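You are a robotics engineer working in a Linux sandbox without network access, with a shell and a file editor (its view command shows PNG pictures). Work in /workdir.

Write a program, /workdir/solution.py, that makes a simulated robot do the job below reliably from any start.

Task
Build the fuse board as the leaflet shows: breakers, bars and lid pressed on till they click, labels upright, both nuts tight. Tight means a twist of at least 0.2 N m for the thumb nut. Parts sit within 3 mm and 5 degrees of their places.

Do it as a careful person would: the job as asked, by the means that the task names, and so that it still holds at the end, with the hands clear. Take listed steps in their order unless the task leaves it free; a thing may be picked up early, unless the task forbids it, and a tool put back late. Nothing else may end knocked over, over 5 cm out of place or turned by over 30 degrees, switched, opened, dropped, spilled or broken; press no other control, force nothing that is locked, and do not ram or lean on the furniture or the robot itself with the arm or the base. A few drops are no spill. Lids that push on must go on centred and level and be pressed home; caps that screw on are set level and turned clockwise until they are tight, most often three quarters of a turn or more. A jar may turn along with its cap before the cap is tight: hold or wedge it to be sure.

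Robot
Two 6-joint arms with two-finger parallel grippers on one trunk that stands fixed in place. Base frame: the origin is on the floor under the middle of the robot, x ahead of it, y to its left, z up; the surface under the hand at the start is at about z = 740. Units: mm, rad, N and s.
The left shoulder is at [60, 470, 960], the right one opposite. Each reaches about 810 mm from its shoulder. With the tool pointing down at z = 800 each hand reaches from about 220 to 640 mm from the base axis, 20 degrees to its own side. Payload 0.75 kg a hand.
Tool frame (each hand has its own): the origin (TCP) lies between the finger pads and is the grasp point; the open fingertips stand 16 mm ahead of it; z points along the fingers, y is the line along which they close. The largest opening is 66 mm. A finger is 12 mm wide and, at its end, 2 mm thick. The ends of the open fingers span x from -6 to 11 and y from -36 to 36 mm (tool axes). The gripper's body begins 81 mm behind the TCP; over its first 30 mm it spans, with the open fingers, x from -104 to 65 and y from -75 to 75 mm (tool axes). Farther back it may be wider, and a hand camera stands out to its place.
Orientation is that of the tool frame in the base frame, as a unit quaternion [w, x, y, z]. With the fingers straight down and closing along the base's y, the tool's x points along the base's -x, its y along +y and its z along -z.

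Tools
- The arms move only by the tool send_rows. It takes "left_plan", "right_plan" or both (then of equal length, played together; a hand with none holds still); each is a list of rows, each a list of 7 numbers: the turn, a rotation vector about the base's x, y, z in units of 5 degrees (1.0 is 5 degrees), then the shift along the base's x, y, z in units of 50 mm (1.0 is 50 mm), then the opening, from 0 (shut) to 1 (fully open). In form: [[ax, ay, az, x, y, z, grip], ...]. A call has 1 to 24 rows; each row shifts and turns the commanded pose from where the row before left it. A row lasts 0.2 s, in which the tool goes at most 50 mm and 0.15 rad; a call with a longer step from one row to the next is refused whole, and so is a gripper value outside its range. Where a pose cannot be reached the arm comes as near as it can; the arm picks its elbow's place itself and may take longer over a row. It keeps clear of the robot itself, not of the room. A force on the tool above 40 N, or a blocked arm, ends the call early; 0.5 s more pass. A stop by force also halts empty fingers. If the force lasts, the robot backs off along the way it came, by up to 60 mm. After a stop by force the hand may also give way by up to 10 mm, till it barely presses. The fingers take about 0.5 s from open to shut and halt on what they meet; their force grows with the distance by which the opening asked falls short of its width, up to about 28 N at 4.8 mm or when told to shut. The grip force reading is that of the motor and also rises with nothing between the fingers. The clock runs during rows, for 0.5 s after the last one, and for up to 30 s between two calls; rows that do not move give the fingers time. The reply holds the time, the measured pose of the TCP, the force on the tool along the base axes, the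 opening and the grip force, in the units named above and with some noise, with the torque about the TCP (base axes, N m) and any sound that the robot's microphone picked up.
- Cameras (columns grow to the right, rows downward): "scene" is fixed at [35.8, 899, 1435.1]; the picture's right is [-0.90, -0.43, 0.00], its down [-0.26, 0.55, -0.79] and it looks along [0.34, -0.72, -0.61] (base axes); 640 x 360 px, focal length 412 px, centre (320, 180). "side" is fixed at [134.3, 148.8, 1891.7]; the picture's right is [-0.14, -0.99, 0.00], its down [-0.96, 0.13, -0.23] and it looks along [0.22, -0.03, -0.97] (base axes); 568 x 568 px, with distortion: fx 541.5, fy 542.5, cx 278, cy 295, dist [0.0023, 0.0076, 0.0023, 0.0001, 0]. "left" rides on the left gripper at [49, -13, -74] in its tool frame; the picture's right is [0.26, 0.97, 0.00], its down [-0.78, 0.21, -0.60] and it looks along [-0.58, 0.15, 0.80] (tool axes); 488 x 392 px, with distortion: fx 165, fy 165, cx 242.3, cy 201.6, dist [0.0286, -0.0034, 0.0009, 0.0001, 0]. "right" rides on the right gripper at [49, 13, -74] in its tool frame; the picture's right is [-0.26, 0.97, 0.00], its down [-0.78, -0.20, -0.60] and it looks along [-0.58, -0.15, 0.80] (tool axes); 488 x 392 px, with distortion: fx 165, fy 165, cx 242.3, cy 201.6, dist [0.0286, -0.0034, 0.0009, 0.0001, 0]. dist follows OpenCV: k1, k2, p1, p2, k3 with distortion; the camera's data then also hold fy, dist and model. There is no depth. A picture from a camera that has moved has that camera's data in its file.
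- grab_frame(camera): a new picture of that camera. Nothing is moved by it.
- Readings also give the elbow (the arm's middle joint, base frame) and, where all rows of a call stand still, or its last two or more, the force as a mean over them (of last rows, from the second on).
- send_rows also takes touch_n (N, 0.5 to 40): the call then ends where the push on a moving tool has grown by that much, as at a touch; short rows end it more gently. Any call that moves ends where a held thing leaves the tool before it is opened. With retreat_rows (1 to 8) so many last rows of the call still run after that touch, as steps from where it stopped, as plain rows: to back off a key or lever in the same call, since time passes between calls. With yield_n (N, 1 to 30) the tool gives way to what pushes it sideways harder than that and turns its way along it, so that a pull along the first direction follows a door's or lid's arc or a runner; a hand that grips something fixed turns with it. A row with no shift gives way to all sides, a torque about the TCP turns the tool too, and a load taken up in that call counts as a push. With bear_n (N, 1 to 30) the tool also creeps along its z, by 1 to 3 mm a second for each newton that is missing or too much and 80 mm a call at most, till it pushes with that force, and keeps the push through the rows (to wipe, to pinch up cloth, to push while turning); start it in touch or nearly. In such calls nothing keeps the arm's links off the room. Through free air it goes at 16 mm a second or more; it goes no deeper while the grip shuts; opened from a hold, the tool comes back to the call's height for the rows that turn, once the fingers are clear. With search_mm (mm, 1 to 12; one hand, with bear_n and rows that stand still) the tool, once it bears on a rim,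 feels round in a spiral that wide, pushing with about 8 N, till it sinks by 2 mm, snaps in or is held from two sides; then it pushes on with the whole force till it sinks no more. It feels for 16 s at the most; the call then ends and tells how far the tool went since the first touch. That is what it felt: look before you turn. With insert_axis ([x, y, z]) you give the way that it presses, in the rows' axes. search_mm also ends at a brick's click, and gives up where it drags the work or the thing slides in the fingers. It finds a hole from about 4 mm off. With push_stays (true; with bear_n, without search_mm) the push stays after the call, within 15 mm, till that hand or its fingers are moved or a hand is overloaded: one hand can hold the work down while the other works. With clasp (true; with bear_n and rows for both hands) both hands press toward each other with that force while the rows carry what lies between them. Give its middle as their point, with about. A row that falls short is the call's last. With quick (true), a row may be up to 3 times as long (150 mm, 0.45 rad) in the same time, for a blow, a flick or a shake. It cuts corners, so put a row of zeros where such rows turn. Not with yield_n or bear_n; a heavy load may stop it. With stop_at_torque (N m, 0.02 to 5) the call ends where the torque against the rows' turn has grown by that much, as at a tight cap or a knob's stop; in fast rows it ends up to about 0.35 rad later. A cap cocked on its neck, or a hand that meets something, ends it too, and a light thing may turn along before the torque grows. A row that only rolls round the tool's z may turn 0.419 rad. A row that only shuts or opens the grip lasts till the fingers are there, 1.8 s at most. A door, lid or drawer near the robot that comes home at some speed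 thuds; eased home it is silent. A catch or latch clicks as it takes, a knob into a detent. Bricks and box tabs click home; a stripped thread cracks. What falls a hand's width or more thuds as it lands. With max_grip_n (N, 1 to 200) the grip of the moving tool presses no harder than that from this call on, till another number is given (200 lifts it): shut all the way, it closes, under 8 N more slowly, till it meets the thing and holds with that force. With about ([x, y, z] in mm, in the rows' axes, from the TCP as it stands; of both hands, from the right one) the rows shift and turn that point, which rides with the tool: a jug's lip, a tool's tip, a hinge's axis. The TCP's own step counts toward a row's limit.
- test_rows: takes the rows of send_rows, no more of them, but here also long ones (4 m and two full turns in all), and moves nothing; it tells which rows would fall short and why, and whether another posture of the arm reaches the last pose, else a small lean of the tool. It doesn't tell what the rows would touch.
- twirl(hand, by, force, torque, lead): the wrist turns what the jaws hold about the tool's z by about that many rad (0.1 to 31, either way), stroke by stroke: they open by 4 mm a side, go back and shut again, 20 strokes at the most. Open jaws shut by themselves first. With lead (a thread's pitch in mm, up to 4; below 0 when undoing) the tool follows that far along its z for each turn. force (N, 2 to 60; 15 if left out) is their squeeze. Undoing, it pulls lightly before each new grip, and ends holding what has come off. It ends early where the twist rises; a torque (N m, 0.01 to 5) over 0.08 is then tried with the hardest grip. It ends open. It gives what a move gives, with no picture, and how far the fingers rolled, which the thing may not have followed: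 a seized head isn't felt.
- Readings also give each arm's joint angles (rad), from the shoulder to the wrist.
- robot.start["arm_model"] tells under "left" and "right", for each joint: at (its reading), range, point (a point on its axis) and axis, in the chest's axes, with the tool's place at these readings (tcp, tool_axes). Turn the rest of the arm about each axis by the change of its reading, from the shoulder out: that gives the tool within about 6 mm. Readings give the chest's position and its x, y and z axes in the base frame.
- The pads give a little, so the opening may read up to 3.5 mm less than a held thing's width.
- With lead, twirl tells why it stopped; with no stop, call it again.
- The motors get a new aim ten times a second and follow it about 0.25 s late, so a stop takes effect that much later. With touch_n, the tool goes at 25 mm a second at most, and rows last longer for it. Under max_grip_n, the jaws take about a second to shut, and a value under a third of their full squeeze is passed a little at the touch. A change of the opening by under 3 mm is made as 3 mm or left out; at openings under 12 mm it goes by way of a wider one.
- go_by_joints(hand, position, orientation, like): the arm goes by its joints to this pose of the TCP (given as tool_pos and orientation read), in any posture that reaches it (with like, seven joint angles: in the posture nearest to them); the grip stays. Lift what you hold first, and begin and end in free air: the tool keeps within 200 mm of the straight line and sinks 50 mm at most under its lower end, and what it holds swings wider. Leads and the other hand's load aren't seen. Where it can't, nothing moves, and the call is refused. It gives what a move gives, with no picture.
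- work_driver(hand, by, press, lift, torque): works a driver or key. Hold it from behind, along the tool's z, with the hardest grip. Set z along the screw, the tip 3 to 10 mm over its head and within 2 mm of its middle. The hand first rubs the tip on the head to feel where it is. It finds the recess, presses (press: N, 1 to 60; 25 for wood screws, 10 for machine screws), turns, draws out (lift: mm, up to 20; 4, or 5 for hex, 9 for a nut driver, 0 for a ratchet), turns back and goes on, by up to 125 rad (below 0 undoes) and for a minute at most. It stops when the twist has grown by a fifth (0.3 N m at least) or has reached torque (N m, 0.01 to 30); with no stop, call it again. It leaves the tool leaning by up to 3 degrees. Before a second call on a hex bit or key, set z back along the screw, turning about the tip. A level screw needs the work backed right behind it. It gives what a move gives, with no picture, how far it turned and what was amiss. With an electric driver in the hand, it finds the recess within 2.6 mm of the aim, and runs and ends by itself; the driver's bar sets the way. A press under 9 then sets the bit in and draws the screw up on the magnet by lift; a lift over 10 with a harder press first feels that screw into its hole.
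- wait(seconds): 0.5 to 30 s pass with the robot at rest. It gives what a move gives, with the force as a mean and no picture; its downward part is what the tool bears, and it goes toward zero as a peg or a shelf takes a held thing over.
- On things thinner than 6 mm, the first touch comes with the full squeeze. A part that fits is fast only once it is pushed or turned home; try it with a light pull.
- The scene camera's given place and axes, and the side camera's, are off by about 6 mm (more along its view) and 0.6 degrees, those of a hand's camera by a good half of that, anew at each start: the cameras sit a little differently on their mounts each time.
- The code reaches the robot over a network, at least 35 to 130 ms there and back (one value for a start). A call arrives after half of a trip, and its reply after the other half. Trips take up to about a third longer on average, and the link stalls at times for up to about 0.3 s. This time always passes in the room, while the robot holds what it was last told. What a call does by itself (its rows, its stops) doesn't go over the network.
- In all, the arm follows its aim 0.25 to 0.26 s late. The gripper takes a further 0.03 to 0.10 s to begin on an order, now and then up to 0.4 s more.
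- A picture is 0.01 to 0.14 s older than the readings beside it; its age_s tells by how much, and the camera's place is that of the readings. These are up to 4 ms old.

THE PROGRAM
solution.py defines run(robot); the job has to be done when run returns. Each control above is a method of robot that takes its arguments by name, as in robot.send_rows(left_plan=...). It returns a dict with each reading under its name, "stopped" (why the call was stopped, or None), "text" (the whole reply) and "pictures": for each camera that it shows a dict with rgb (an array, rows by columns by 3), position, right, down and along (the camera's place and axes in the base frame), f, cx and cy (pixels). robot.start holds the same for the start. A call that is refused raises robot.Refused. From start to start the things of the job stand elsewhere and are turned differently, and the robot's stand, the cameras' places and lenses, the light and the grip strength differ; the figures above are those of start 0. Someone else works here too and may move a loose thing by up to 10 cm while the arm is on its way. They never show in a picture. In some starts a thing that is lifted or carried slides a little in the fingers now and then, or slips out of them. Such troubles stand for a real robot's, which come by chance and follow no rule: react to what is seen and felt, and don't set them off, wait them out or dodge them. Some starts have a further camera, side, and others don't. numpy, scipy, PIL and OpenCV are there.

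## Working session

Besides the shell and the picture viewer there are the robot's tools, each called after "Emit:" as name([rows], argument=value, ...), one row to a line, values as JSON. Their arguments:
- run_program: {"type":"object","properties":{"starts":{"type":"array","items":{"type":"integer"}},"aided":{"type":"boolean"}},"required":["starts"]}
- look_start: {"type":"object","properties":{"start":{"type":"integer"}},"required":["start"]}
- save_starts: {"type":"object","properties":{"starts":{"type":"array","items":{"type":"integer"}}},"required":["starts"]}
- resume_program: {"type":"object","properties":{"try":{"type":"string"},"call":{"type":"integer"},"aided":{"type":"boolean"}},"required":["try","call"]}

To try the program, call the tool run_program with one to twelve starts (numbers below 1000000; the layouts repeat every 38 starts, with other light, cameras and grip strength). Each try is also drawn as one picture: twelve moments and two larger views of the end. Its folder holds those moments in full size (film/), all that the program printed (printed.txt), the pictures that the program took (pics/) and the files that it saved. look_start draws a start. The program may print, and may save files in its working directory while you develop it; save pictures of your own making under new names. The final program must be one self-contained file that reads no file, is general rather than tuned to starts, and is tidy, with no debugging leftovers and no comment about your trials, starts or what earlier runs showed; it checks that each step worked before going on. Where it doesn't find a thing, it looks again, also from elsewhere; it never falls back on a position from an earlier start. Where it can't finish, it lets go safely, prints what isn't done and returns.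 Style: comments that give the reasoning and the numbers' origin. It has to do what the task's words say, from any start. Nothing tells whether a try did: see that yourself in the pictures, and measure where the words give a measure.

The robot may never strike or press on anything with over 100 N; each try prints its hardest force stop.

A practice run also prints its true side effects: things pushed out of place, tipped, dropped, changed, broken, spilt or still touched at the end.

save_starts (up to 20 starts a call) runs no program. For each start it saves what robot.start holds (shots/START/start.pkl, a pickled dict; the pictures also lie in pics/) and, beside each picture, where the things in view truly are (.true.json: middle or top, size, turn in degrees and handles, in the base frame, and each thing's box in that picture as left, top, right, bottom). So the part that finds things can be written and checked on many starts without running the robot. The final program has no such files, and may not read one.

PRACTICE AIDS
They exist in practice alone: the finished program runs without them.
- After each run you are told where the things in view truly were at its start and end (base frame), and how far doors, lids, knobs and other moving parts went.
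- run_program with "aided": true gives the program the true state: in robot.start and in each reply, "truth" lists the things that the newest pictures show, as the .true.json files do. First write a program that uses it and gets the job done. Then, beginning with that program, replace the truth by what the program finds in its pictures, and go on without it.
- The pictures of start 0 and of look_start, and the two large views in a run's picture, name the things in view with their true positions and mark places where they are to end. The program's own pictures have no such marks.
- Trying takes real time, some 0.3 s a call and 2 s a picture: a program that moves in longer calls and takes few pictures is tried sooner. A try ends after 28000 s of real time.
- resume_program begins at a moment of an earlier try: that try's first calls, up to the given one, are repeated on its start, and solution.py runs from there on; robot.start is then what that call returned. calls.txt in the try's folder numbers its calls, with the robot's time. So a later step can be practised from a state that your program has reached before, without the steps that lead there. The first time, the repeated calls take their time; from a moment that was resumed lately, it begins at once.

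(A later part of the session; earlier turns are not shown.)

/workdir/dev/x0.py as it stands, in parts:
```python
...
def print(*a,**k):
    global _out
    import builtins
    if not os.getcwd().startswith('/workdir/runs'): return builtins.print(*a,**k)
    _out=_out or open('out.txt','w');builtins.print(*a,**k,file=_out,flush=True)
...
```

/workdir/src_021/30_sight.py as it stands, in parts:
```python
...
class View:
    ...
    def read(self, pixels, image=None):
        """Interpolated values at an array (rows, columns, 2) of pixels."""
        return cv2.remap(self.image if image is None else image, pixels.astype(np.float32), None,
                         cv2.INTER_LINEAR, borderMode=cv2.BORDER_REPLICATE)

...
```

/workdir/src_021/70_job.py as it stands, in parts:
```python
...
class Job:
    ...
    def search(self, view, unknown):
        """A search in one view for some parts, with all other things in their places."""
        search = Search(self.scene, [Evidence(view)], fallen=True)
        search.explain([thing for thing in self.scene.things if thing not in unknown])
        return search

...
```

View /workdir/v/a.png

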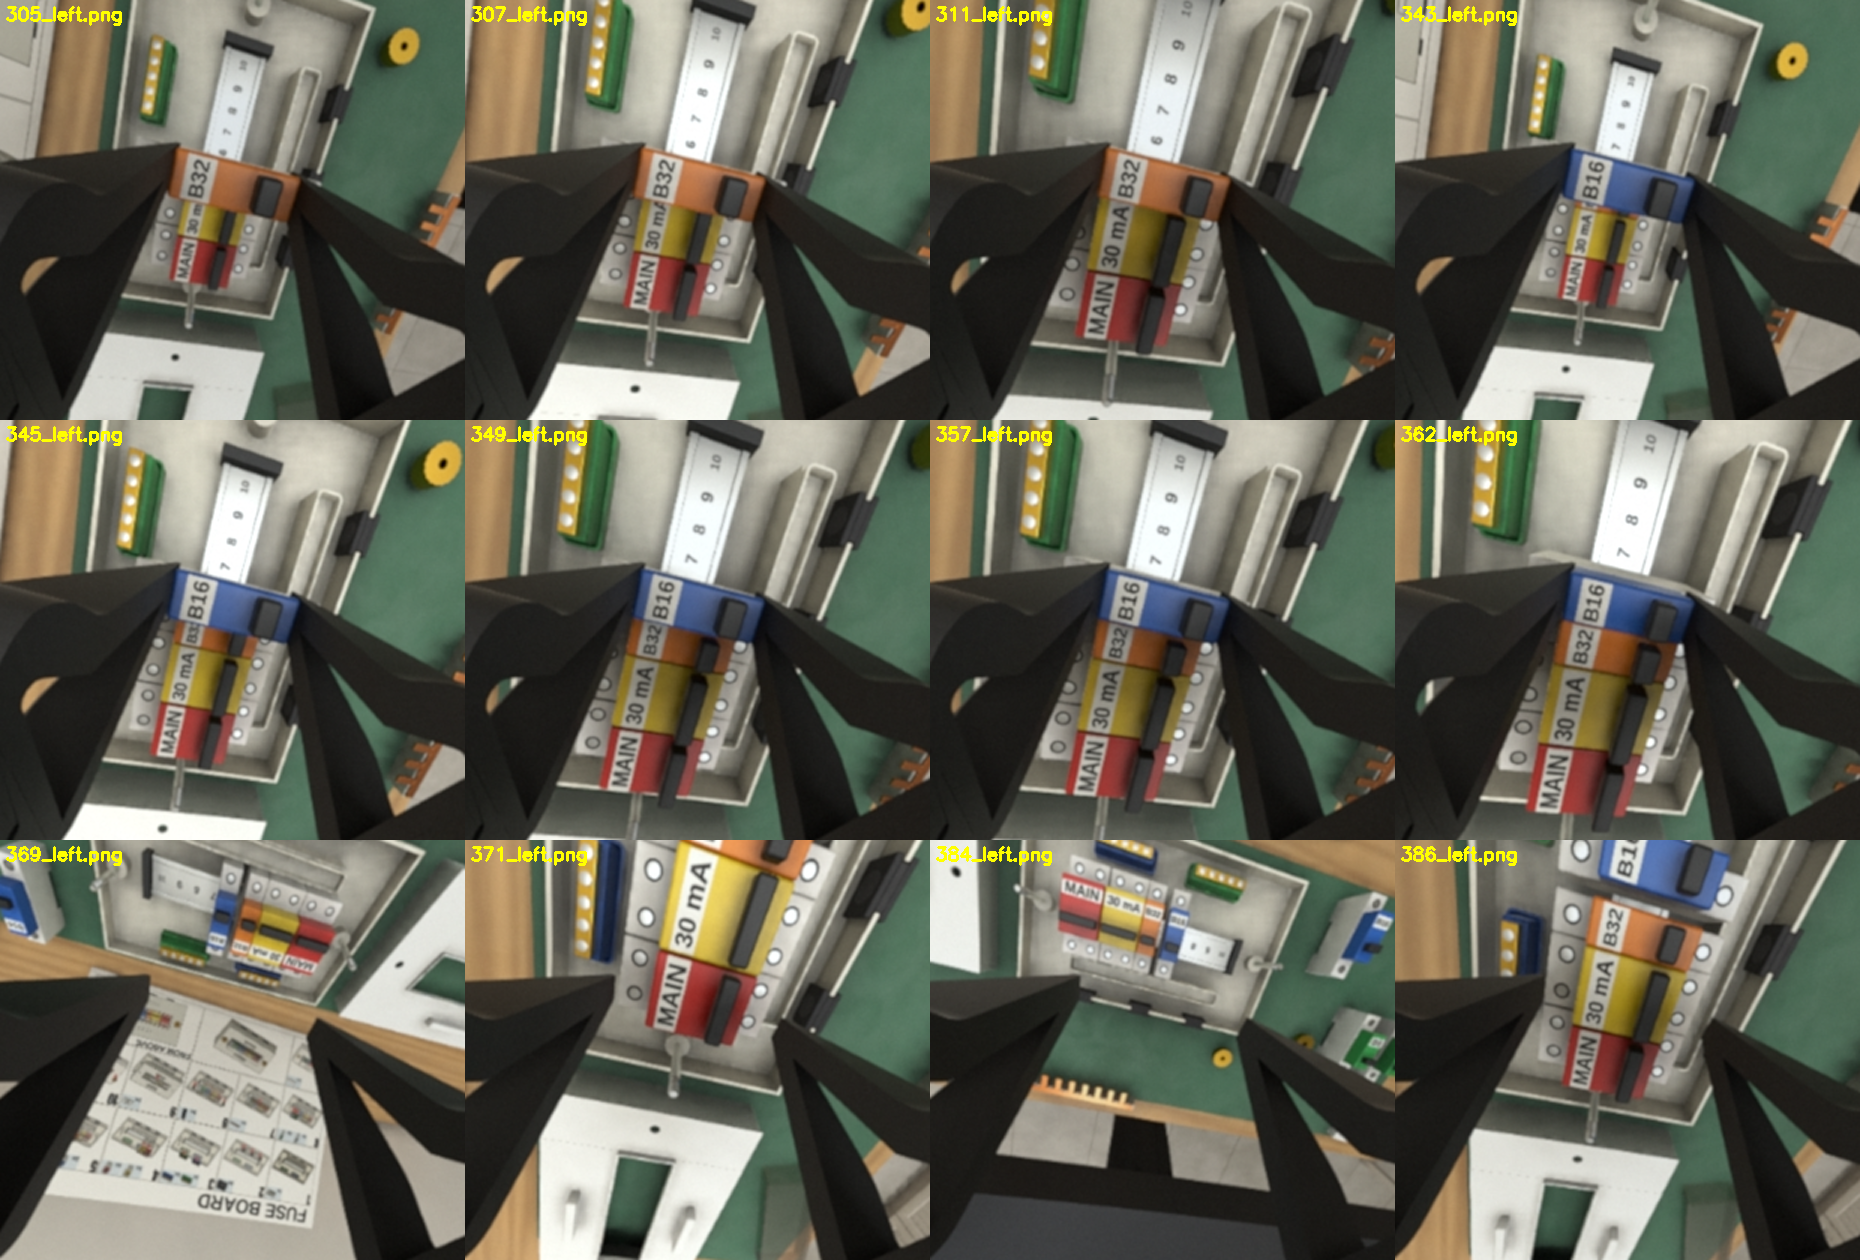

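```bash
cd /workdir; sed -n 60,198p src/45_scene.py; cat src/35_belief.py; cat dev/h.py | head -150
```

```text
    def __init__(self, start):
        self.belief, self.bench = Belief(), Frame(np.eye(4))
        # The housing stands within the left arm's reach, on a level table whose top is at z = 740.
        self.base = Frame(pose(p=(-560, -90, -748)))
        self.belief.admit(self.base, spreads((45, 65, 3), (0.1, 0.1, 0.5)))
        self.mat, self.table, self.housing = (Thing(k, np.eye(4), self.bench) for k in ('mat', 'table', 'housing'))
        self.belief.admit(self.housing, spreads((1, 1, 0.1), (0.02, 0.02, 0.2)))
        self.belief.admit(self.table, spreads(0.01, 0.001))
        self.fixed, self.parts = [self.mat, self.table, self.housing], [Part(kind) for kind, _ in SEATS]
        for part in self.parts:
            self.belief.admit(part, np.zeros(6))
        # The leaflet stands behind the housing. It is only kept clear of, as is the robot's own trunk.
        self.leaflet = Thing('leaflet', pose(p=(165, -25, 0)), self.bench)
        self.hazards = [self.leaflet, Thing('trunk', np.eye(4), self.base)]
        self.hands, self.surveyed = {name: Hand(name, self, start) for name in ('left', 'right')}, False
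        # How many catches hold, by what has been heard.
        self.caught = 0

    @property
    def things(self):
        return self.fixed + [part for part in self.parts if part.local is not None]

    @property
    def loose(self):
        return [part for part in self.parts if part.local is not None and part.parent is self.bench]

    @property
    def beside_mat(self):
        return [part for part in self.loose if self.mat.shape.outside((part.middle * (1, 1, 0) - 4 * Z)[None])[0] > 0]

    @property
    def lost(self):
        return [part for part in self.parts if part.local is None]

    @property
    def built(self):
        return self.fixed + [part for part in self.parts if part.seat is not None]

    @property
    def popped(self):
        """How many of the parts that have clicked in are out of their catches again."""
        return max(sum(FITS[part.kind].clicks for part in self.parts if part.seat) - self.caught, 0)

    def share(self, edges):
        """How much of the edges of what is built was found; where little of them shows, it counts as a half."""
        shown, matched = sum(edges.agreement(thing) for thing in self.built)
        return (matched + 40) / (shown + 80)

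    def merit(self, edges, places):
        """How well a picture is explained, in points of edge. Those of loose parts, whose places are less sure,
        count less. To have the base or the housing far from their former places costs up to 100."""
        built, loose = (sum(edges.agreement(thing)[1] for thing in things) for things in (self.built, self.loose))
        jump = max(norm((frame.T - T)[:3, 3]) for frame, T in zip((self.base, self.housing), places))
        return built + 0.3 * loose - min(jump ** 2 / 2, 100) * self.surveyed

    # Three reasons for a picture to fit badly. Each adds to the doubt and returns the things to seek as one.

    def arm_misjudged(self, hand):
        self.belief.loosen(hand.tool, np.repeat([0.7 * DEG, 0], 6))
        self.belief.loosen(hand.mount, spreads(0.5, 0.1))
        self.belief.loosen(self.base, spreads((4, 4, 1), (0.03, 0.03, 0.2)))
        return self.built

    def mat_slid(self, hand):
        self.belief.loosen(hand.tool, np.repeat([0, 0.003], 6))
        self.belief.loosen(self.housing, spreads((1, 1, 0), (0, 0, 0.4)))
        for frame in self.base, self.table:
            self.belief.loosen(frame, spreads((10, 10, 0), (0, 0, 1.5)), np.zeros(3))
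        return [thing for thing in self.built if thing is not self.table]

    def housing_slid(self, hand):
        self.belief.loosen(hand.tool, np.repeat([0, 0.003], 6))
        self.belief.loosen(self.housing, spreads((8, 8, 1), (0.7, 0.5, 4)))
        return [thing for thing in self.built if thing not in (self.mat, self.table)]

    def register(self, view, sought):
        """Finds things that move as one in a picture, while they are still much in doubt. Tells how well."""
        belief, found = self.belief, []
        before = belief.memory()
        for attempt in range(4 if self.surveyed else 12):
            belief.recall(before)
            # The cover passes for the housing in a blurred picture, so the search starts from several places.
            if attempt:
                belief.apply(dice.multivariate_normal(belief.moved, belief.P, check_valid='ignore'))
            for step in (0.8, 0.25):
                belief.seek(view, self.things, sought, step)
            found.append((self.share(belief.fit([view], self.things, self.built, 4)[0]), belief.memory()))
            if found[-1][0] > 0.56:
                break
        share, after = max(found, key=lambda entry: entry[0])
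        belief.recall(after if share > 0.42 else before)
        return share

    def see(self, hand, picture):
        """Corrects the hand and all things that its picture shows. Returns the edges that were sought.
        The camera's place is reckoned from the tool's reading, by which the arm is also steered."""
        belief, tool = self.belief, hand.tool
        kept = 0.9 * np.exp(-norm(tool.q - hand.seen_at) / 0.5)
        belief.fade(tool, np.repeat([1, kept], 6), WANDER)
        tool.wander, hand.seen_at = tool.wander * kept, tool.q
        view = View(picture, hand.mount, first_gain(picture) if hand.gain is None else hand.gain, hand.fingers())
        sought = self.things
        if hand.pictures == 0:
            belief.seek(view, [], view.riders[:2], 1.2)
            belief.fit([view], [], view.riders[:2], 3)
        if hand.pictures < 4 and hand.held is None:
            sought += view.riders[:2]
        if belief.doubt(hand.mount, self.bench, place(view.T, Z * 200)) > 6:
            self.register(view, self.built)
        before, places = belief.memory(), (self.base.T, self.housing.T)
        edges = belief.fit([view], self.things, sought)[0]
        share = self.share(edges)
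        # With all in place, half of the edges or more are found; in the first pictures, from afar, fewer.
        if share < (0.45 if self.surveyed else 0.3):
            readings = [(self.merit(edges, places), belief.memory(), edges)]
            for reason in (self.mat_slid, self.housing_slid) if self.surveyed else (self.arm_misjudged,):
                belief.recall(before)
                if self.register(view, reason(hand)) > share + 0.11:
                    edges = belief.fit([view], self.things, sought)[0]
                    readings.append((self.merit(edges, places), belief.memory(), edges))
            _, after, edges = max(readings, key=lambda reading: reading[0])
            belief.recall(after)
        if hand.pictures < 4:
            hand.gain = self.true_gain(view)
            view.balance(hand.gain)
        if hand.pictures < 2:
            # The first pictures are taken from afar, where a wrong edge is easily matched.
            self.arm_misjudged(hand)
        hand.pictures += 1
        return edges

    def true_gain(self, view):
        """The gains that give the mat its known colour, averaged with those of the pictures before."""
        grid, _, colour, tones = view.render(self.things, 8)
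        mat = colour == COLOUR['mat']
        if mat.sum() < 100:
            return view.gain
        return np.sqrt(view.gain * np.median(tones[mat] / (view.read(grid, view.raw)[mat] + 0.5), 0))
# ---------------------------------------------------------------- what is known, and how well

class Belief:
    """A Kalman filter over the corrections of frames. The frames hold the means; this holds their covariance."""

    def __init__(self):
        self.slots, self.P, self.moved = {}, np.zeros((0, 0)), np.zeros(0)

    def admit(self, frame, spread, pivot=None):
        """Takes a frame in, or forgets all that was known of it, and leaves it uncertain by spread."""
        if frame not in self.slots:
            self.slots[frame] = slice(len(self.P), len(self.P) + len(spread))
            self.P, self.moved = np.pad(self.P, (0, len(spread))), np.pad(self.moved, (0, len(spread)))
        slot = self.slots[frame]
        self.P[slot], self.P[:, slot] = 0, 0
        self.loosen(frame, spread, pivot)

    def loosen(self, frame, spread, pivot=None):
        """Adds to a frame's doubt. It may have turned about its origin, or about a pivot in its parent's frame."""
        slot, root = self.slots[frame], np.diag(spread)
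        if pivot is not None:
            root[:3, 3:] = np.cross(root[3:, 3:], frame.local[:3, 3] - pivot).T
        self.P[slot, slot] += root @ root.T

    def fade(self, frame, kept, spread):
        """Keeps only a share of what is known of each of a frame's numbers; the rest is drawn anew."""
        slot = self.slots[frame]
        self.P[slot] *= kept[:, None]
        self.P[:, slot] *= kept
        self.loosen(frame, spread * np.sqrt(1 - kept ** 2))

    def memory(self):
        return self.P.copy(), {frame: frame.mean for frame in self.slots}

    def recall(self, memory):
        self.P, self.moved[:] = memory[0].copy(), 0
        for frame, mean in memory[1].items():
            frame.mean = mean

    def twists(self, frame):
        """How each unknown moves a frame, through its own pose or those of its parents."""
        J = np.zeros((6, len(self.P)))
        while frame is not None:
            if frame in self.slots:
                J[:, self.slots[frame]] = frame.twists()
            frame = frame.parent
        return J

    def doubt(self, frame, other, point):
        """The standard deviation in mm of a point on one frame, seen from another."""
        J = self.twists(frame) - self.twists(other)
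        J = J[:3] + np.cross(J[3:].T, point).T
        return np.sqrt(np.trace(J @ self.P @ J.T))

    def apply(self, step):
        for frame, slot in self.slots.items():
            if frame.local is not None:
                frame.correct(step[slot])
        self.moved += step

    def lead(self, frame, other, T):
        """Starts the next fit with frame at pose T relative to other, by the likeliest corrections."""
        for _ in range(3):
            J, p = self.twists(frame) - self.twists(other), frame.T[:3, 3]
            J[:3] += np.cross(J[3:].T, p).T
            slack = np.diag(spreads(0.3, 0.1) ** 2)
            self.apply(self.P @ J.T @ np.linalg.solve(J @ self.P @ J.T + slack, gap(frame.T, other.T @ T)))

    def seek(self, view, things, sought, step, tries=1500):
        """A coarse search for things that move as one, over all the poses that their doubt allows."""
        edges, frame = Edges(view, things, sought), sought[0]
        if edges.sure.sum() < 25:
            return 0
        J, back = self.twists(frame) - self.twists(view.camera), inv(view.T)
        J[:3] += np.cross(J[3:].T, view.T[:3, 3]).T
        J = np.kron(np.eye(2), back[:3, :3]) @ J
        root = np.linalg.cholesky(J @ self.P @ J.T + 1e-10 * np.eye(6))
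        leaders, width = np.zeros((1, 6)), np.median(self.widths(edges, 60))
        for k in range(6):
            parents = leaders[np.arange(tries // 3 if k else tries) % len(leaders)]
            draws = np.vstack([leaders, parents + step * dice.normal(size=parents.shape)])
            moves = pose(rot(draws @ root[3:].T), draws @ root[:3].T)
            marks = edges.contrast(moves, np.clip(width * step / 5, 1.2, 7)) - 0.003 * dot(draws, draws)
            leaders, step = draws[np.argsort(-marks)[:24 >> k // 2]], step * (0.55 if k else 0.35)
        self.lead(frame, view.camera, moves[marks.argmax()] @ back @ frame.T)
        return marks.max()

    def fit(self, views, things, sought, widest=10.0, rounds=3):
        """Corrects all frames till the edges of the sought things lie on those in the views. Returns the edges."""
        eye, H = np.eye(len(self.P)), np.zeros_like(self.P)
        for k in range(rounds):
            if k in (0, rounds - 1):
                edges = [Edges(view, things, sought) for view in views]
            # The search is as wide as a point's place is in doubt, and narrows to 1.7 px in the last round.
            widths = [1.7 * (self.widths(e, widest) / 1.7) ** (1 - k / (rounds - 1)) for e in edges]
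            for e, width in zip(edges, widths):
                e.match(width)
            for _ in range(3):
                H, b = np.zeros_like(self.P), np.zeros(len(self.P))
                for e, width in zip(edges, widths):
                    self.gather(e, width, H, b)
                self.apply(np.linalg.solve(eye + self.P @ H, self.P @ (b + H @ self.moved)) - self.moved)
        self.P = np.linalg.solve(eye + self.P @ H, self.P)
        self.P = (self.P + self.P.T) / 2
        self.moved[:] = 0
        return edges

    def widths(self, edges, widest):
        edges.target = edges.aim()[1]
        J, camera = edges.errors()[1], self.twists(edges.view.camera)
        variance = np.zeros(len(J))
        for index in np.unique(edges.who):
            D, mine = self.twists(edges.cast[index]) - camera, edges.who == index
            variance[mine] = dot(J[mine] @ (D @ self.P @ D.T), J[mine])
        return np.clip(2 * np.sqrt(variance + 0.6), 1.7, widest)

    def gather(self, edges, width, H, b):
        """Adds one picture's share to the normal equations, thing by thing."""
        (error, J), camera = edges.errors(), self.twists(edges.view.camera)
        # Neighbouring points err alike, so each counts as if good to 0.7 px; far matches count ever less.
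        weight = edges.weight / 0.7 ** 2 / (1 + (error / (0.5 * width)) ** 2) ** 2
        for index in np.unique(edges.who):
            thing, mine = edges.cast[index], edges.who == index
            D = self.twists(thing) - camera
            info, push = J[mine].T @ (J[mine] * weight[mine, None]), -J[mine].T @ (weight * error)[mine]
            # Light and the shapes' faults bias a thing's edges as a whole, by about 0.15 mm.
            bias = np.diag([0.15] * 3 + [0.15 / thing.shape.radius] * 3)
            bias[:3, 3:] = np.cross(thing.middle, bias[3:, 3:]).T
            damp = np.linalg.inv(np.eye(6) + info @ bias @ bias.T)
            H += D.T @ (damp @ info) @ D
            b += D.T @ (damp @ push)


"dev harness: logs, overlays, watchdog, saved states"
import sys,os,time,pickle,signal,traceback,builtins,json;sys.path[:0]=['/workdir/dev','/workdir']
import mk,vw,ov;globals().update(mk.load());sol=sys.modules['sol']
np.set_printoptions(precision=1,suppress=True,linewidth=220)
OUT=None;T0=time.time();R=None;J=None
def log(*a):
    global OUT
    OUT=OUT or open('out.txt','w');builtins.print('%4d'%R.n,*a,file=OUT,flush=True)
def say(*a): log('!!',*a);builtins.print(R.n,*a)
sol.print=say
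class Logged:
    def __init__(s,robot,n=0): s.r=robot;s.start=robot.start;s.Refused=robot.Refused;s.log=[];s.n=n;s.pics=0;s.wait_s=0;s.t=0
    def __getattr__(s,name):
        f=getattr(s.r,name)
        def call(**kw):
            t=time.time();r=f(**kw);s.wait_s+=time.time()-t;s.n+=1;s.t=r.get('t',s.t);s.pics+=name=='grab_frame'
            s.log.append((s.n,name,kw,{k:v for k,v in r.items() if k not in('text','pictures')},{}))
            if name=='grab_frame':
                p=dict(r['pictures'][kw['camera']]);p['rgb']=cv2.imencode('.png',p['rgb'])[1];s.log[-1][4]['pic']=p
            s.log[-1][4]['text']=[l for l in r.get('text','').split('\n') if not l.startswith(('t:','left_','right_','chest'))];extra=[l[:130] for l in r.get('text','').split('\n') if l and not l.startswith(('t:','left_','right_','chest','left joints allow','right joints allow','stops so far'))]
            if name!='grab_frame' and extra: log('   >>',extra)
            return r
        return call
def wrap(cls,name):
    def deco(f):
        old=getattr(cls,name);setattr(cls,name,lambda *a,**k:f(old,*a,**k))
    return deco
def d6(g): return '%s%s'%(g[:3],g[3:]/DEG)
def lean(T): return int(np.arccos(-T[2,2].clip(-1,1))/DEG+.5)
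def off(part,T): return np.r_[part.middle-place(T,part.shape.middle),gap(T,part.T)[3:]]
CTX={'seat':None};SPOT=[]
@wrap(Arm,'send')
def _(old,s,aims,*a,**k):
    q0,a0=s.tool.q.copy(),s.aim.copy()
    try: old(s,aims,*a,**k)
    finally:
        if R.log: R.log[-1][4].update(arm=s.name,q0=q0,a0=a0,aims=aims,q=s.tool.q.copy(),way=s.way.copy(),bias=s.bias.copy(),held=s.hand.held and s.hand.held.kind,step=s.in_step)
@wrap(Arm,'follow')
def _(old,s,path,*a,**k):
    old(s,path,*a,**k);R.log[-1][4].update(wanted=path[-1],by=sys._getframe(2).f_code.co_name)
    if k.get('opening')==0 and k.get('touch'): log('    twist %.2f'%J.in_hand.turns,'F',np.array(s.reply[s.name+'_contact_force']),'%d deg'%(5*len(path)),'lean',lean(s.tool.T),'err',-gap(s.tool.T,s.tool.at(path[-1]))[:3],'Mz %.2f'%s.twist,'signs',J.in_hand.signs-1,s.hand.opening)
    elif 'force' in k: log('    pull',k['force'],'F',np.array(s.reply[s.name+'_contact_force']),s.hand.opening,'mat',inv(J.scene.base.T)[:3,3],'yaw %.1f'%(-turn_of(J.scene.base.T)[2]/DEG),'housing',d6(gap(np.eye(4),J.housing.T)))
def where(s):
    p=s.hand.held
    return ' part '+d6(off(p,CTX['seat'].T)) if p and CTX['seat'] else ''
@wrap(Arm,'line')
def _(old,s,*stops,**k):
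    old(s,*stops,**k);log('    line err',-gap(s.tool.T,stops[-1])[:3],where(s))
@wrap(Arm,'press')
def _(old,s,T,force,**k):
    old(s,T,force,**k)
    if force: log('    press',force,'F',s.reply[s.name+'_contact_force'],'z %.1f'%s.tool.T[2,3],where(s))
@wrap(Arm,'look')
def _(old,s):
    p=J.in_hand;T=p.T if p and p.local is not None else None;H=s.tool.T;e=old(s);txt=''
    if T is not None:
        a=e.agreement(p);txt='%s %d/%d moved %s'%(p.kind,a[1],a[0],d6(off(p,T)))
    log('   look',s.name[0],'fixed %.2f'%s.scene.share(e),'hand',gap(H,s.tool.T)[:3],txt,where(s))
    os.makedirs('ov',exist_ok=True);cv2.imwrite('ov/%04d.jpg'%R.n,ov.overlay(e.view,e,2)[...,::-1],[1,88]);return e
@wrap(Job,'pick')
def _(old,s,leg):
    log(' pick',leg.part.kind,leg.hand,'cost %.0f'%leg.cost,'at',leg.part.middle,'tilt',180-lean(leg.start),'w %.0f'%leg.width,'pad',place(leg.grasp,PADS),'lean',lean(leg.start@leg.grasp),'>',lean(leg.goal@leg.grasp),'to',leg.goal[:3,3],leg.last)
    r=old(s,leg);log('    holds',r[0].hand.opening,r[0].reply[r[0].name+'_grasp_force']);return r
@wrap(Job,'insert')
def _(old,s,arm,seat,room):
    CTX['seat']=seat
    try: old(s,arm,seat,room);log('  inserted',s.clicked)
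    finally: CTX['seat']=None
@wrap(Job,'check_hold')
def _(old,s,arm):
    p=arm.hand.held;f=Belief.recall;k=[];g=Belief.seek;L=[]
    def recall(*a): k.append('r');L.append(p.local);return f(*a)
    def seek(*a,**kw): k.append('s');return g(*a,**kw)
    Belief.recall,Belief.seek=recall,seek
    L0=p.local;os.makedirs('hold',exist_ok=True);pickle.dump((s.scene,arm.name),open('hold/%d.pkl'%(R.n+1),'wb'))
    try: v=old(s,arm)
    finally: Belief.recall,Belief.seek=f,g
    d=lambda A,B:d6(gap(A@pose(p=place(inv(L0),PADS)),B@pose(p=place(inv(L0),PADS))))
    log('    hold',d(L0,p.local),'WIDE'+where(arm) if k and k[-1]=='s' else 'refused '+d(L0,L[-1]) if k else '','shade %.2f'%head_down(v,p) if p.kind=='grommet' else '');return v
for name in('put','thumb','screw','recover','make_room','seek','revisit'):
    def f(old,s,*a,name=name,**k): log(' ',name);return old(s,*a,**k)
    wrap(Job,name)(f)
@wrap(Job,'lies_in')
def _(old,s,arm,part,seat):
    r=old(s,arm,part,seat);log('  lies_in',r,d6(off(part,seat.T)));return r
@wrap(Search,'take')
def _(old,s,part,poses,least):
    f=Search.fit;keep=[]
    def fit(b,p,T): r=f(b,p,T);keep.append((r,p.T,T));return r
    Search.fit=fit
    try: r=old(s,part,poses,least)
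    finally: Search.fit=f
    if len(s.evidence)<5:
        sh,T,T0=max(keep,key=lambda k:k[0]);t=Thing(part.kind,T);j=s.judge(t)
        log('    take',part.kind,r,t.middle,'share %.2f of %d'%(sh,len(keep)),'tilt',180-lean(T),'gain %d/%d'%(j[0],j[1]),d6(off(t,T0)))
    return r
@wrap(Scene,'register')
def _(old,s,view,sought):
    B,H=s.base.T,s.housing.T;r=old(s,view,sought)
    if s.surveyed: log('    register',len(sought),s.mat in sought,'%.2f'%r,d6(gap(B,s.base.T)),d6(gap(H,s.housing.T)))
    return r
@wrap(Arm,'sync')
def _(old,s):
    T=s.tool.T;old(s);log('    sync',s.name[0],gap(T,s.tool.T)[:3])
@wrap(Job,'survey')
def _(old,s):
    old(s);log('base',s.scene.base.T[:3,3],' | '.join('%s %s t%d'%(p.kind,p.middle.round().astype(int).tolist(),180-lean(p.T)) if p.local is not None else p.kind+' LOST' for p in s.scene.parts))
    pickle.dump([(p.kind,p.local) for p in s.scene.parts]+[('base',s.scene.base.local)],open('found.pkl','wb'))
    lost=[p.kind for p in s.scene.parts if p.local is None]
    if lost: say('lost after survey',lost)
@wrap(Job,'slide')
def _(old,s,handle,goal):
    log('== slide',handle.kind,s.way_to(goal),'t %.0f'%R.t,[(p.kind,p.middle) for p in s.scene.beside_mat])
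    try: old(s,handle,goal)
    finally: log('  slid, left',s.way_to(goal),'yaw %.1f'%(-turn_of(s.scene.base.T)[2]/DEG),'housing',d6(gap(np.eye(4),s.housing.T)),'table',d6(gap(np.eye(4),s.scene.table.T)))
def state(s):
    keep=s.robot;s.robot=None
    for a in s.arms.values(): a.robot=None
    try: os.makedirs('st',exist_ok=True);pickle.dump(s,open('st/%d.pkl'%R.n,'wb'))
    finally:
        s.robot=keep
        for a in s.arms.values(): a.robot=s.robot
ONLY=set();START=int(os.getcwd().split('start')[-1]) if 'start' in os.getcwd() else -1;STOP=[None];TRY=[0];MOST=[99]
class Skip(Exception): pass
@wrap(Job,'advance')
def _(old,s,*a):
    TRY[0]+=1
    if TRY[0]>MOST[0]: raise Skip()
    return old(s,*a)
@wrap(Job,'mount')
def _(old,s,kind,seat):
    if any(p.seat is not None and np.allclose(p.seat.local[:3,3],seat.local[:3,3]) and p.kind==kind for p in s.scene.parts): return True
    if ONLY and kind not in ONLY: return True
    if kind==STOP[0]: return False
    state(s);log('==',kind,'t %.0f wall %.0f wait %.0f pics %d'%(R.t,time.time()-T0,R.wait_s,R.pics));TRY[0]=0
    try: return old(s,kind,seat)
    except Skip:
        say('SKIPPED',kind);s.recover();p=s.in_hand
        if p and p.local is not None and misfit(p,seat)[0]<6: p.local,p.parent,p.seat=seat.local,s.housing,seat
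        return True
def alarm(*a): raise KeyboardInterrupt('watchdog')
def main(robot,limit=3300,resume=None,body=None):
    global R,J
    R=Logged(robot);signal.signal(signal.SIGALRM,alarm);signal.alarm(limit)
    try:
        if resume:
            R.n=int(os.path.basename(resume)[:-4]);J=pickle.load(open(resume,'rb'));J.robot=R;J.survey=lambda:None
            for a in J.arms.values(): a.robot=R
            Job.survey=lambda s:None;del J.survey
        else: J=Job(R)
```

```bash
cd /workdir; grep -l "pop" runs/0[12]*/out.txt | while read f; do echo "== $f $(grep -c 'pop' $f)"; done; grep -h -m3 "heard" runs/021_start223/out.txt
```

```text
== runs/011_start3/out.txt 1
== runs/018_start200/out.txt 2
== runs/018_start202/out.txt 1
== runs/019_start212/out.txt 1
== runs/019_start215/out.txt 1
== runs/020_start304/out.txt 15
== runs/020_start305/out.txt 15
== runs/020_start307/out.txt 14
== runs/020_start309/out.txt 14
== runs/021_start223/out.txt 1
 138    >> ['heard: snap']
 186    >> ['heard: snap']
 220    >> ['heard: snap']
```

```bash
cd /workdir; for r in 018_start200 018_start202 019_start212 019_start215 021_start223; do echo "=========== $r"; grep -n -B9 -A14 "heard.*pop" runs/$r/out.txt | cut -c1-190 | cut -d- -f2- ; done
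```

```text
=========== 018_start200
 404     take cover False [191.9  12.5  24.6] share 0.09 of 1 tilt 5 gain 14198/7777 [ 0.3  0.5 -1.5][0.1 2.4 0.3]
 404   lies_in True [-0.5  1.7  0.5][-0.5 -0.3 -0.2]
 404   thumb
 406    look l fixed 0.74 hand [-0.   0.5 -0.5] green 156/186 moved [ 0.   0.1 -0.1][-0.1 -0.1  0.2] 
 406     take cover False [228.6  32.9  15.7] share 0.11 of 1 tilt 1 gain 51249/17517 [-0.5 -3.4 -0.1][-0.5  0.3 -0.1]
 406     take cover False [220.2  -4.4  19.7] share 0.13 of 1 tilt 4 gain 45130/16352 [ 4.2 -0.1 -3.8][ 3.1 -0.7  0.3]
 407     line err [-0.7 -0.4  1.6] 
 408     press 12 F [5.5, -4.1, 13.2] z 86.4 
 409     press 20 F [9.5, -6.1, 17.8] z 86.3 
434: 410    >> ['heard: pop']
 410     press 28 F [21.3, -14.3, 26.0] z 85.9 
 412     line err [-1.   0.4 -0.3] 
 413    look l fixed 0.75 hand [-0.2 -0.1  0.2] green 174/200 moved [-0.1  0.2  0.5][-0.1 -0.3 -0. ] 
 413     take cover False [220.9  27.2  15.7] share 0.15 of 1 tilt 0 gain 56762/19737 [-0.7 -2.3 -0.1][ 0.2  0.3 -1.1]
 413     take cover False [212.7 -17.2  30.8] share 0.13 of 1 tilt 5 gain 43226/16328 [-0.6  2.7  1.1][ 0.  -1.9 -0.3]
 413   lies_in True [-0.3  1.6  1. ][-0.8 -0.8 -0.1]
 413  pick green left cost 14 at [ -1.9 -42.   42.6] tilt 1 w 44 pad [ 0.  -3.  58.5] lean 23 > 22 to [ -1.6 -43.6   5.7] True
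 415    look l fixed 0.68 hand [ 0.7  1.2 -0.1] green 122/141 moved [-0.1  0.2 -0.2][ 0.1  0.5 -0.2] 
 415     take cover False [ 232.1 -115.3   15.9] share 0.20 of 1 tilt 1 gain 27297/9247 [-1.8  0.1  0.1][ 0.2 -0.5 -2.4]
 415     take cover False [228.1 -29.1  15.8] share 0.25 of 1 tilt 0 gain 27723/9238 [-4.3 -5.4  0. ][-0.3  0.3  7.2]
 416     line err [1.1 0.1 2.8] 
 417     line err [ 0.   0.6 -0.8] 
 418     holds 44.1 33.1
 420    look l fixed 0.68 hand [-0.2 -0.2  0. ] green 166/256 moved [-0.1 -0.   0.1][-0.  -0.5  0.2]  part [ 0.7 -3.3 81.3][ 0.5 -0.2  0.3]
-
 424     line err [ 0.4  0.1 -0.2]  part [ 2.3 -3.2 23. ][ 0.3 -0.2 -0.1]
 425     line err [-0.6 -0.1 -2.5]  part [-1.  -0.2 14.9][ 0.6  0.2 -0.2]
 426    look l fixed 0.63 hand [ 0.  -0.1 -0.1] green 113/157 moved [ 0.1  0.1 -0.1][ 0.1 -0.3 -0.4]  part [-0.8 -0.1 14.8][ 0.7 -0.1 -0.6]
 426     take cover False [229.4 -21.   15.9] share 0.17 of 1 tilt 0 gain 22492/7354 [2.5 1.5 0.1][-0.3 -0.3 -4.9]
 426     take cover False [268.3 -12.8  30.1] share 0.09 of 1 tilt 5 gain 16297/6262 [-0.1 -2.8  2.8][-2.2 -1.3  0.2]
 426     hold [ 0.1 -0.  -0.1][-0.1  0.1  0.4] refused [ 0.1 -0.  -0.1][-0.1  0.1  0.4] 
 427     line err [-0.1 -0.1  0.6]  part [ 0.  -0.1 13. ][-0.1 -0.2 -0.3]
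 428     line err [0.6 0.2 4.3]  part [0.3 0.1 6.3][-0.3 -0.   0.1]
 429     press 12 F [5.6, -4.0, 10.3] z 76.3  part [0.3 0.6 4.8][-0.6  0.   0. ]
467: 430    >> ['heard: pop']
 430     press 20 F [13.0, -7.6, 15.8] z 72.0  part [-0.4  2.7  0.5][-0.2 -0.  -0.4]
 431     press 28 F [7.0, -4.2, 22.5] z 71.8  part [-0.5  2.7  0.3][-0.3  0.1 -0.3]
 432     press 36 F [22.4, -12.6, 29.7] z 71.6  part [-0.4  2.8  0.1][-0.3  0.1 -0.3]
 433     line err [-1.2  0.7 -3.8]  part [-0.7 -0.3 13.6][-0.2  0.3 -0.1]
 434    look l fixed 0.65 hand [0.1 0.3 0.1] green 113/154 moved [0.2 0.3 0.3][-0.4 -0.3 -0.2]  part [-0.3 -0.1 13.9][-0.6 -0.  -0.4]
 434     take cover False [239.5 -63.1  15.8] share 0.08 of 1 tilt 0 gain 18278/7126 [ 5.1  4.2 -0. ][ 0.2  0.2 -5.4]
 434     take cover False [ 179.9 -134.5   26.7] share 0.11 of 1 tilt 2 gain 9985/7704 [1.3 2.  2.3][-0.2 -1.8  2.4]
 434     hold [-0.  -0.  -0.2][-0.2 -0.3  0.4] refused [-0.  -0.  -0.2][-0.2 -0.3  0.4] 
 435     line err [0.2 0.2 0.7]  part [ 0.7 -1.1 13.1][ 0.   0.2 -0.3]
 436     line err [-0.3  0.3  2.7]  part [ 0.5 -1.1  4.6][-0.1  0.1 -0.6]
 437     press 12 F [12.8, -6.0, 14.0] z 75.0  part [ 0.4 -1.   3.7][-0.3  0.1 -0.7]
 438    >> ['heard: snap']
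 438     press 20 F [8.3, -3.6, 15.3] z 72.0  part [0.2 0.2 0.7][ 0.1  0.2 -0.8]
 441     line err [0.2 0.7 0. ] 
=========== 018_start202
 434     line err [ 1.  -0.9 -2.2]  part [ 3.1 -3.7 21.1][ 0.3 -0.  -0.5]
 435     line err [-0.3 -0.1 -1.2]  part [-0.3 -0.2 16.2][ 0.5 -0.  -0.5]
 436    look r fixed 0.81 hand [-0.3 -0.2  0.1] green 142/180 moved [-0.2 -0.2  0. ][-0.1 -0.2  0. ]  part [-0.5 -0.4 16.2][ 0.3 -0.3 -0.5]
 436     hold [-0.   0.   0.1][-0.2 -0.1 -0.3]  
 437     line err [-0.5  0.7  0.6]  part [-0.6  0.8 13.1][0.2 0.3 0.1]
 438     line err [ 2.1 -0.1  1.9]  part [ 2.5 -0.2 12.3][ 0.3 -0.1 -0.1]
 439     line err [0.7 0.8 0.2]  part [0.9 0.6 2.2][ 0.4 -0.4 -0.5]
 440    >> ['heard: snap']
 440     press 12 F [-13.3, -10.3, 12.5] z 68.8  part [1.2 1.1 0.3][ 0.3 -0.6  0.5]
466: 441    >> ['heard: pop']
 443     line err [1.3 0.5 1.6] 
 443   inserted True
 443 == blank t 742 wall 1227 wait 1043 pics 91
 443  pick blank right cost 16 at [-125.8 -419.1    6.3] tilt 96 w 44 pad [ 0.   3.  58.5] lean 37 > 60 to [ -1.  -78.6   6. ] True
 445    look r fixed 0.66 hand [-0.1  0.1 -0.2] blank 36/218 moved [-2.  -1.5  0. ][-0.   0.   2.3] 
 445     take blank False [-130.7 -423.3    7. ] share 0.15 of 1 tilt 95 gain 4349/2343 [-2.8 -2.6  0.7][0.3 4.5 4. ]
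 445     take blank True [-133.5 -414.2    4.9] share 0.70 of 1 tilt 92 gain 6443/2444 [-0.7 -2.6 -2.2][ 2.9 -1.9  3.9]
 445 !! blank: the blank is not where it was
 445   recover
 445  pick blank right cost 25 at [-133.5 -414.2    4.9] tilt 92 w 44 pad [ 0.   0.  58.5] lean 15 > 15 to [-122.2 -184.7    8.2] False
 447    look r fixed 0.69 hand [-0.8 -1.3  0.1] blank 157/202 moved [ 0.2 -1.3  0.4][-0.2  0.5  0.1] 
 448     line err [-3.5 -0.8 -0.8] 
 449     line err [3.  0.1 2.4] 
 450     line err [2.4 1.3 2.7] 
=========== 019_start212
 586     hold [-0. -0.  0.][-0.2 -0.  -0. ]  
 587     line err [-1.7  1.  -0.6]  part [-1.8  1.2 22.2][0.  0.2 0.2]
 588    look l fixed 0.63 hand [-0.1  0.  -0.4] cover 150/197 moved [-0.1  0.1 -0.4][-0.  0. -0.]  part [-1.9  1.3 21.8][0.  0.2 0.2]
 588     hold [-0.1 -0.  -0.1][ 0.   0.1 -0. ]  
 589     line err [-1.5  1.5 -3.2]  part [-1.8  1.7 14.3][ 0.7  0.5 -0.2]
 590     line err [-0.6 -0.1 -1.5]  part [-0.8 -0.2 14.3][ 0.1  0.3 -0.1]
 591     line err [-0.7  1.2 -1.8]  part [-0.8  1.2  1. ][-0.1  0.1  0.1]
 592    look l fixed 0.66 hand [ 0.2  0.1 -0.2] cover 141/176 moved [ 0.1  0.1 -0.3][0.  0.1 0.1]  part [-0.5  1.3  0.7][-0.1  0.2  0.2]
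 592     hold [0.1 0.  0. ][-0.  -0.  -0.1]  
627: 593    >> ['heard: pop']
 595     line err [ 0.1  0.  -0.3] 
 595   inserted False
 596    look l fixed 0.70 hand [0.  0.3 0.3] cover 157/181 moved [ 0.3 -0.1  0.1][ 0.  -0.4 -0. ] 
 596   lies_in True [-0.4  1.6  0.4][ 0.1 -0.1  0.3]
 596 !! The cover is seen in its seat.
 596 == nut t 976 wall 1739 wait 1606 pics 121
 596  pick nut left cost 10 at [-158.4 -169.6    8.7] tilt 0 w 25 pad [ 0.  0. 11.] lean 15 > 15 to [ -1.  123.   70.4] True
 598    look l fixed 0.67 hand [-0.4 -0.3 -0.1] nut 81/91 moved [ 0.2 -0.2  0. ][-0.  -0.   0.6] 
 599     line err [-0.9  0.2  1.2] 
 600     line err [ 0.6 -0.2  1.9] 
 601     line err [ 0.1 -0.5  1.5] 
 602     holds 24.4 33.0
 604    look l fixed 0.77 hand [ 0.4  0.3 -0.4] nut 68/77 moved [ 0.5  0.2 -0.8][-0.8  0.2  0.2]  part [ 0.2  2.8 32.8][-0.5  0.3  0.3]
 604     hold [0.1 0.1 0.4][-0.1 -0.8 -0.1]  
=========== 019_start215
 580     line err [0.4 0.8 0.9] 
 581     line err [-0.1 -1.3 -1. ] 
 582     holds 14.8 33.3
 584    look r fixed 0.71 hand [0.4 0.5 0.6] sleeve 43/48 moved [0.4 0.5 1. ][-0.   0.4 -0.1]  part [ 0.9  2.5 76.6][0.2 0.1 0.1]
 584     hold [ 0.2  0.1 -0.3][ 0.1 -0.5  0.1]  
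 585     line err [ 0.1 -1.  -2.4]  part [ 0.2 -1.1 60.6][ 0.  -0.1 -0.4]
 586    look r fixed 0.68 hand [-0.2  0.  -0. ] sleeve 45/50 moved [-0.3 -0.1  0.1][-0.1  0.1 -0.1]  part [ 0.1 -1.1 60.6][-0.1  0.  -0.5]
 586     hold [ 0.   0.  -0.1][-0.1 -0.1  0.1]  
 587     line err [ 0.4 -0.3  1.3]  part [ 0.4 -0.2 59.3][ 0.   0.  -0.4]
643: 588    >> ['heard: pop']
 588     line err [-0.1  0.5 -1.3]  part [-0.   0.5 41.7][-0.1 -0.  -0.7]
 589    >> ['heard: snap']
 589     line err [ 0.6 -0.   1.3]  part [ 0.7 -0.   0.3][-0.2 -0.2 -0.9]
 592     line err [ 0.4 -0.2 -1. ] 
 592   inserted True
 592 !! The sleeve has clicked in.
 592 == cover t 938 wall 1826 wait 1686 pics 119
 592  pick cover left cost 9 at [ -1.  315.2  24.7] tilt 0 w 8 pad [-54.8   0.   43. ] lean 8 > 7 to [-1.7  1.6 30.1] True
 595    look l fixed 0.66 hand [ 0.4  0.7 -0.1] cover 211/245 moved [ 0.3 -0.2 -0. ][-0. -0.  0.] 
 596     line err [-1.2  0.5 -1.7] 
 597     line err [1.  0.1 2.2] 
 598     line err [-1.3 -0.2 -2.2] 
 599     holds 9.6 33.0
 601    look l fixed 0.47 hand [-0.7 -0.2  0.4] cover 138/177 moved [-0.7  0.3  0.4][0.4 0.2 0. ]  part [-1.3  0.1 42.8][ 0.2  0.5 -0.1]
=========== 021_start223
 241     line err [ 0.5 -1.3  1.6]  part [ 0.6 -1.4  3.6][ 0.2  0.  -0. ]
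 242     press 12 F [4.3, 0.6, 10.7] z 68.3  part [ 0.6 -1.4  0. ][ 0.4 -0.2  0.2]
 243     press 20 F [-4.7, 4.1, 19.8] z 68.1  part [ 1.1 -1.5 -0.1][ 0.2 -0.1  0.6]
 244     press 28 F [1.3, 1.5, 27.6] z 67.9  part [ 1.6 -1.6 -0.4][ 0.2 -0.3  0.7]
 245     press 36 F [-4.0, 3.6, 34.5] z 67.7  part [ 1.9 -1.7 -0.6][ 0.4 -0.5  0.9]
 246    >> ['heard: snap']
 246     line err [ -1.2   2.6 -13.7]  part [-1.9  3.7  3.6][1.  0.3 0.1]
 247    look l fixed 0.75 hand [ 0.8 -0.6 -0.5] trip 161/180 moved [ 1.1 -1.6 -0.3][-3.2 -0.7 -0.1]  part [-0.7  2.1  3.3][-2.2 -0.4  0. ]
 247     hold [ 0.  -0.  -0.4][0.5 3.3 0.5]  
255: 248    >> ['heard: pop']
 248     line err [-1.   1.1  3.5]  part [-1.7  1.7 15.9][-0.3  0.1 -0.2]
 249     line err [-0.7 -1.6  0.1]  part [-1.3 -0.6 10.5][-0.   0.1 -0.5]
 250     line err [ 0.4 -0.2  1.5]  part [-0.1  0.4  3.5][-0.2 -0.2 -0.8]
 253     line err [0.7 0.4 3.5] 
 253   inserted True
 253 !! The trip has clicked in.
 255    look l fixed 0.78 hand [-0.6  0.5  0.3] trip 137/183 moved [0.9 0.2 0.6][0.1 0.3 0.2] 
 257    look l fixed 0.76 hand [ 0.1 -0.3 -0.3] trip 135/226 moved [-1.  -0.2  1.9][-0.1 -0.5 -0.2] 
 258     line err [ 0.3 -0.5  0.5] 
 259     line err [-0.9  0.5 -1.1] 
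 261     pull [-0. -3. -0.] F [-15.8  11.9   2.6] 44.6 mat [530.4 100.  748.9] yaw -0.3 housing [-1.3  0.8  0. ][0.1 0.  0. ]
 261     line err [ 0.  -0.2  0. ] 
 262     press 12 F [10.6, -4.8, 17.6] z 74.7 
 263     press 20 F [6.3, -2.5, 21.7] z 74.7 
```

```bash
cd /workdir; cat > dev/snaps.py <<'E'
import glob,re,collections
rows=[]
for f in sorted(glob.glob('/workdir/runs/01[5-9]*/out.txt')+glob.glob('/workdir/runs/021*/out.txt')):
    L=open(f).read().split('\n');kind=None
    for i,l in enumerate(L):
        m=re.search(r'== (\w+) t ',l)
        if m: kind=m.group(1)
        if 'heard' in l and 'snap' in l:
            rows.append((kind,f.split('/')[-2],L[i+1].strip()))
c=collections.Counter()
for k,f,l in rows:
    m=re.search(r'press (\d+)',l); key=('module' if k in('main','trip','orange','blue','green','blank') else k, m.group(1) if m else l.split()[1]);c[key]+=1
    if not m or m.group(1) in ('5',): print(k,f,l[:150])
for k in sorted(c): print(k,c[k])
import numpy as np
P=[]
for k,f,l in rows:
    m=re.search(r'part \[([^\]]*)\]\[([^\]]*)\]',l)
    if m and k in('main','trip','orange','blue','green','blank'): P.append([float(x) for x in re.findall(r'-?\d+\.\d*',m.group(1)+' '+m.group(2))])
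P=np.array(P);print(len(P));print(np.percentile(P,[0,1,5,25,50,75,95,99,100],axis=0).round(1))
E
./py dev/snaps.py
```

```text
earth 016_start101 153     line err [-1.1 -0.  -9.6]
blank 018_start200 533     line err [-0.4 -0.5 -1.9]  part [-0.4 -0.5  0.1][-0.  -0.   0.1]
nut 018_start200 849     twist 6.25 F [ 13.3 -16.7  -2.6] 30 deg lean 30 err [-1.7  0.6 -2.6] Mz 0.27 signs 1 24.8
green 018_start204 700     line err [ 1.1 -2.7  0.7]
lid 018_start204 1036     line err [-1.3  0.6 -0. ]
lid 019_start210 824     press 5 F [-3.3, 3.2, 9.4] z 83.4  part [0.8 0.7 1.4][-0.4  0.1  0.5]
green 019_start212 464     line err [ 0.1 -0.4 -7.2]
neutral 019_start215 136     line err [-1.5  0.5 -6.4]
blue 019_start215 329     line err [0.4 0.  0.8]
sleeve 019_start215 589     line err [ 0.6 -0.   1.3]  part [ 0.7 -0.   0.3][-0.2 -0.2 -0.9]
trip 021_start223 246     line err [ -1.2   2.6 -13.7]  part [-1.9  3.7  3.6][1.  0.3 0.1]
lid 021_start223 733     line err [ -3.1   0.8 -13.1]  part [-2.9  1.2  2. ][ 0.9  0.7 -0.4]
('comb', '20') 2
('comb', '28') 22
('comb', '36') 2
('comb', '44') 1
('earth', '20') 4
('earth', '28') 24
('earth', '36') 2
('earth', 'line') 1
('lid', '12') 7
('lid', '20') 6
('lid', '28') 5
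('lid', '36') 1
('lid', '5') 1
('lid', 'line') 2
('module', '12') 30
('module', '20') 119
('module', '28') 67
('module', '36') 3
('module', '44') 1
('module', 'line') 5
('neutral', '20') 5
('neutral', '28') 18
('neutral', '36') 4
('neutral', 'line') 1
('nut', 'twist') 1
('sleeve', 'line') 1
206
[[-1.9 -2.7 -1.2 -1.  -0.9 -1.3]
 [-1.1 -2.1 -0.9 -1.  -0.8 -1. ]
 [-0.8 -1.4 -0.5 -0.7 -0.5 -0.6]
 [-0.3  0.1  0.  -0.4 -0.3 -0.2]
 [ 0.1  0.9  0.5 -0.2 -0.1 -0. ]
 [ 0.6  1.5  1.   0.   0.1  0.1]
 [ 1.2  2.5  1.8  0.6  0.4  0.4]
 [ 1.6  3.7  2.5  0.8  0.7  0.5]
 [ 1.6  5.2  3.6  1.   0.9  0.7]]
```

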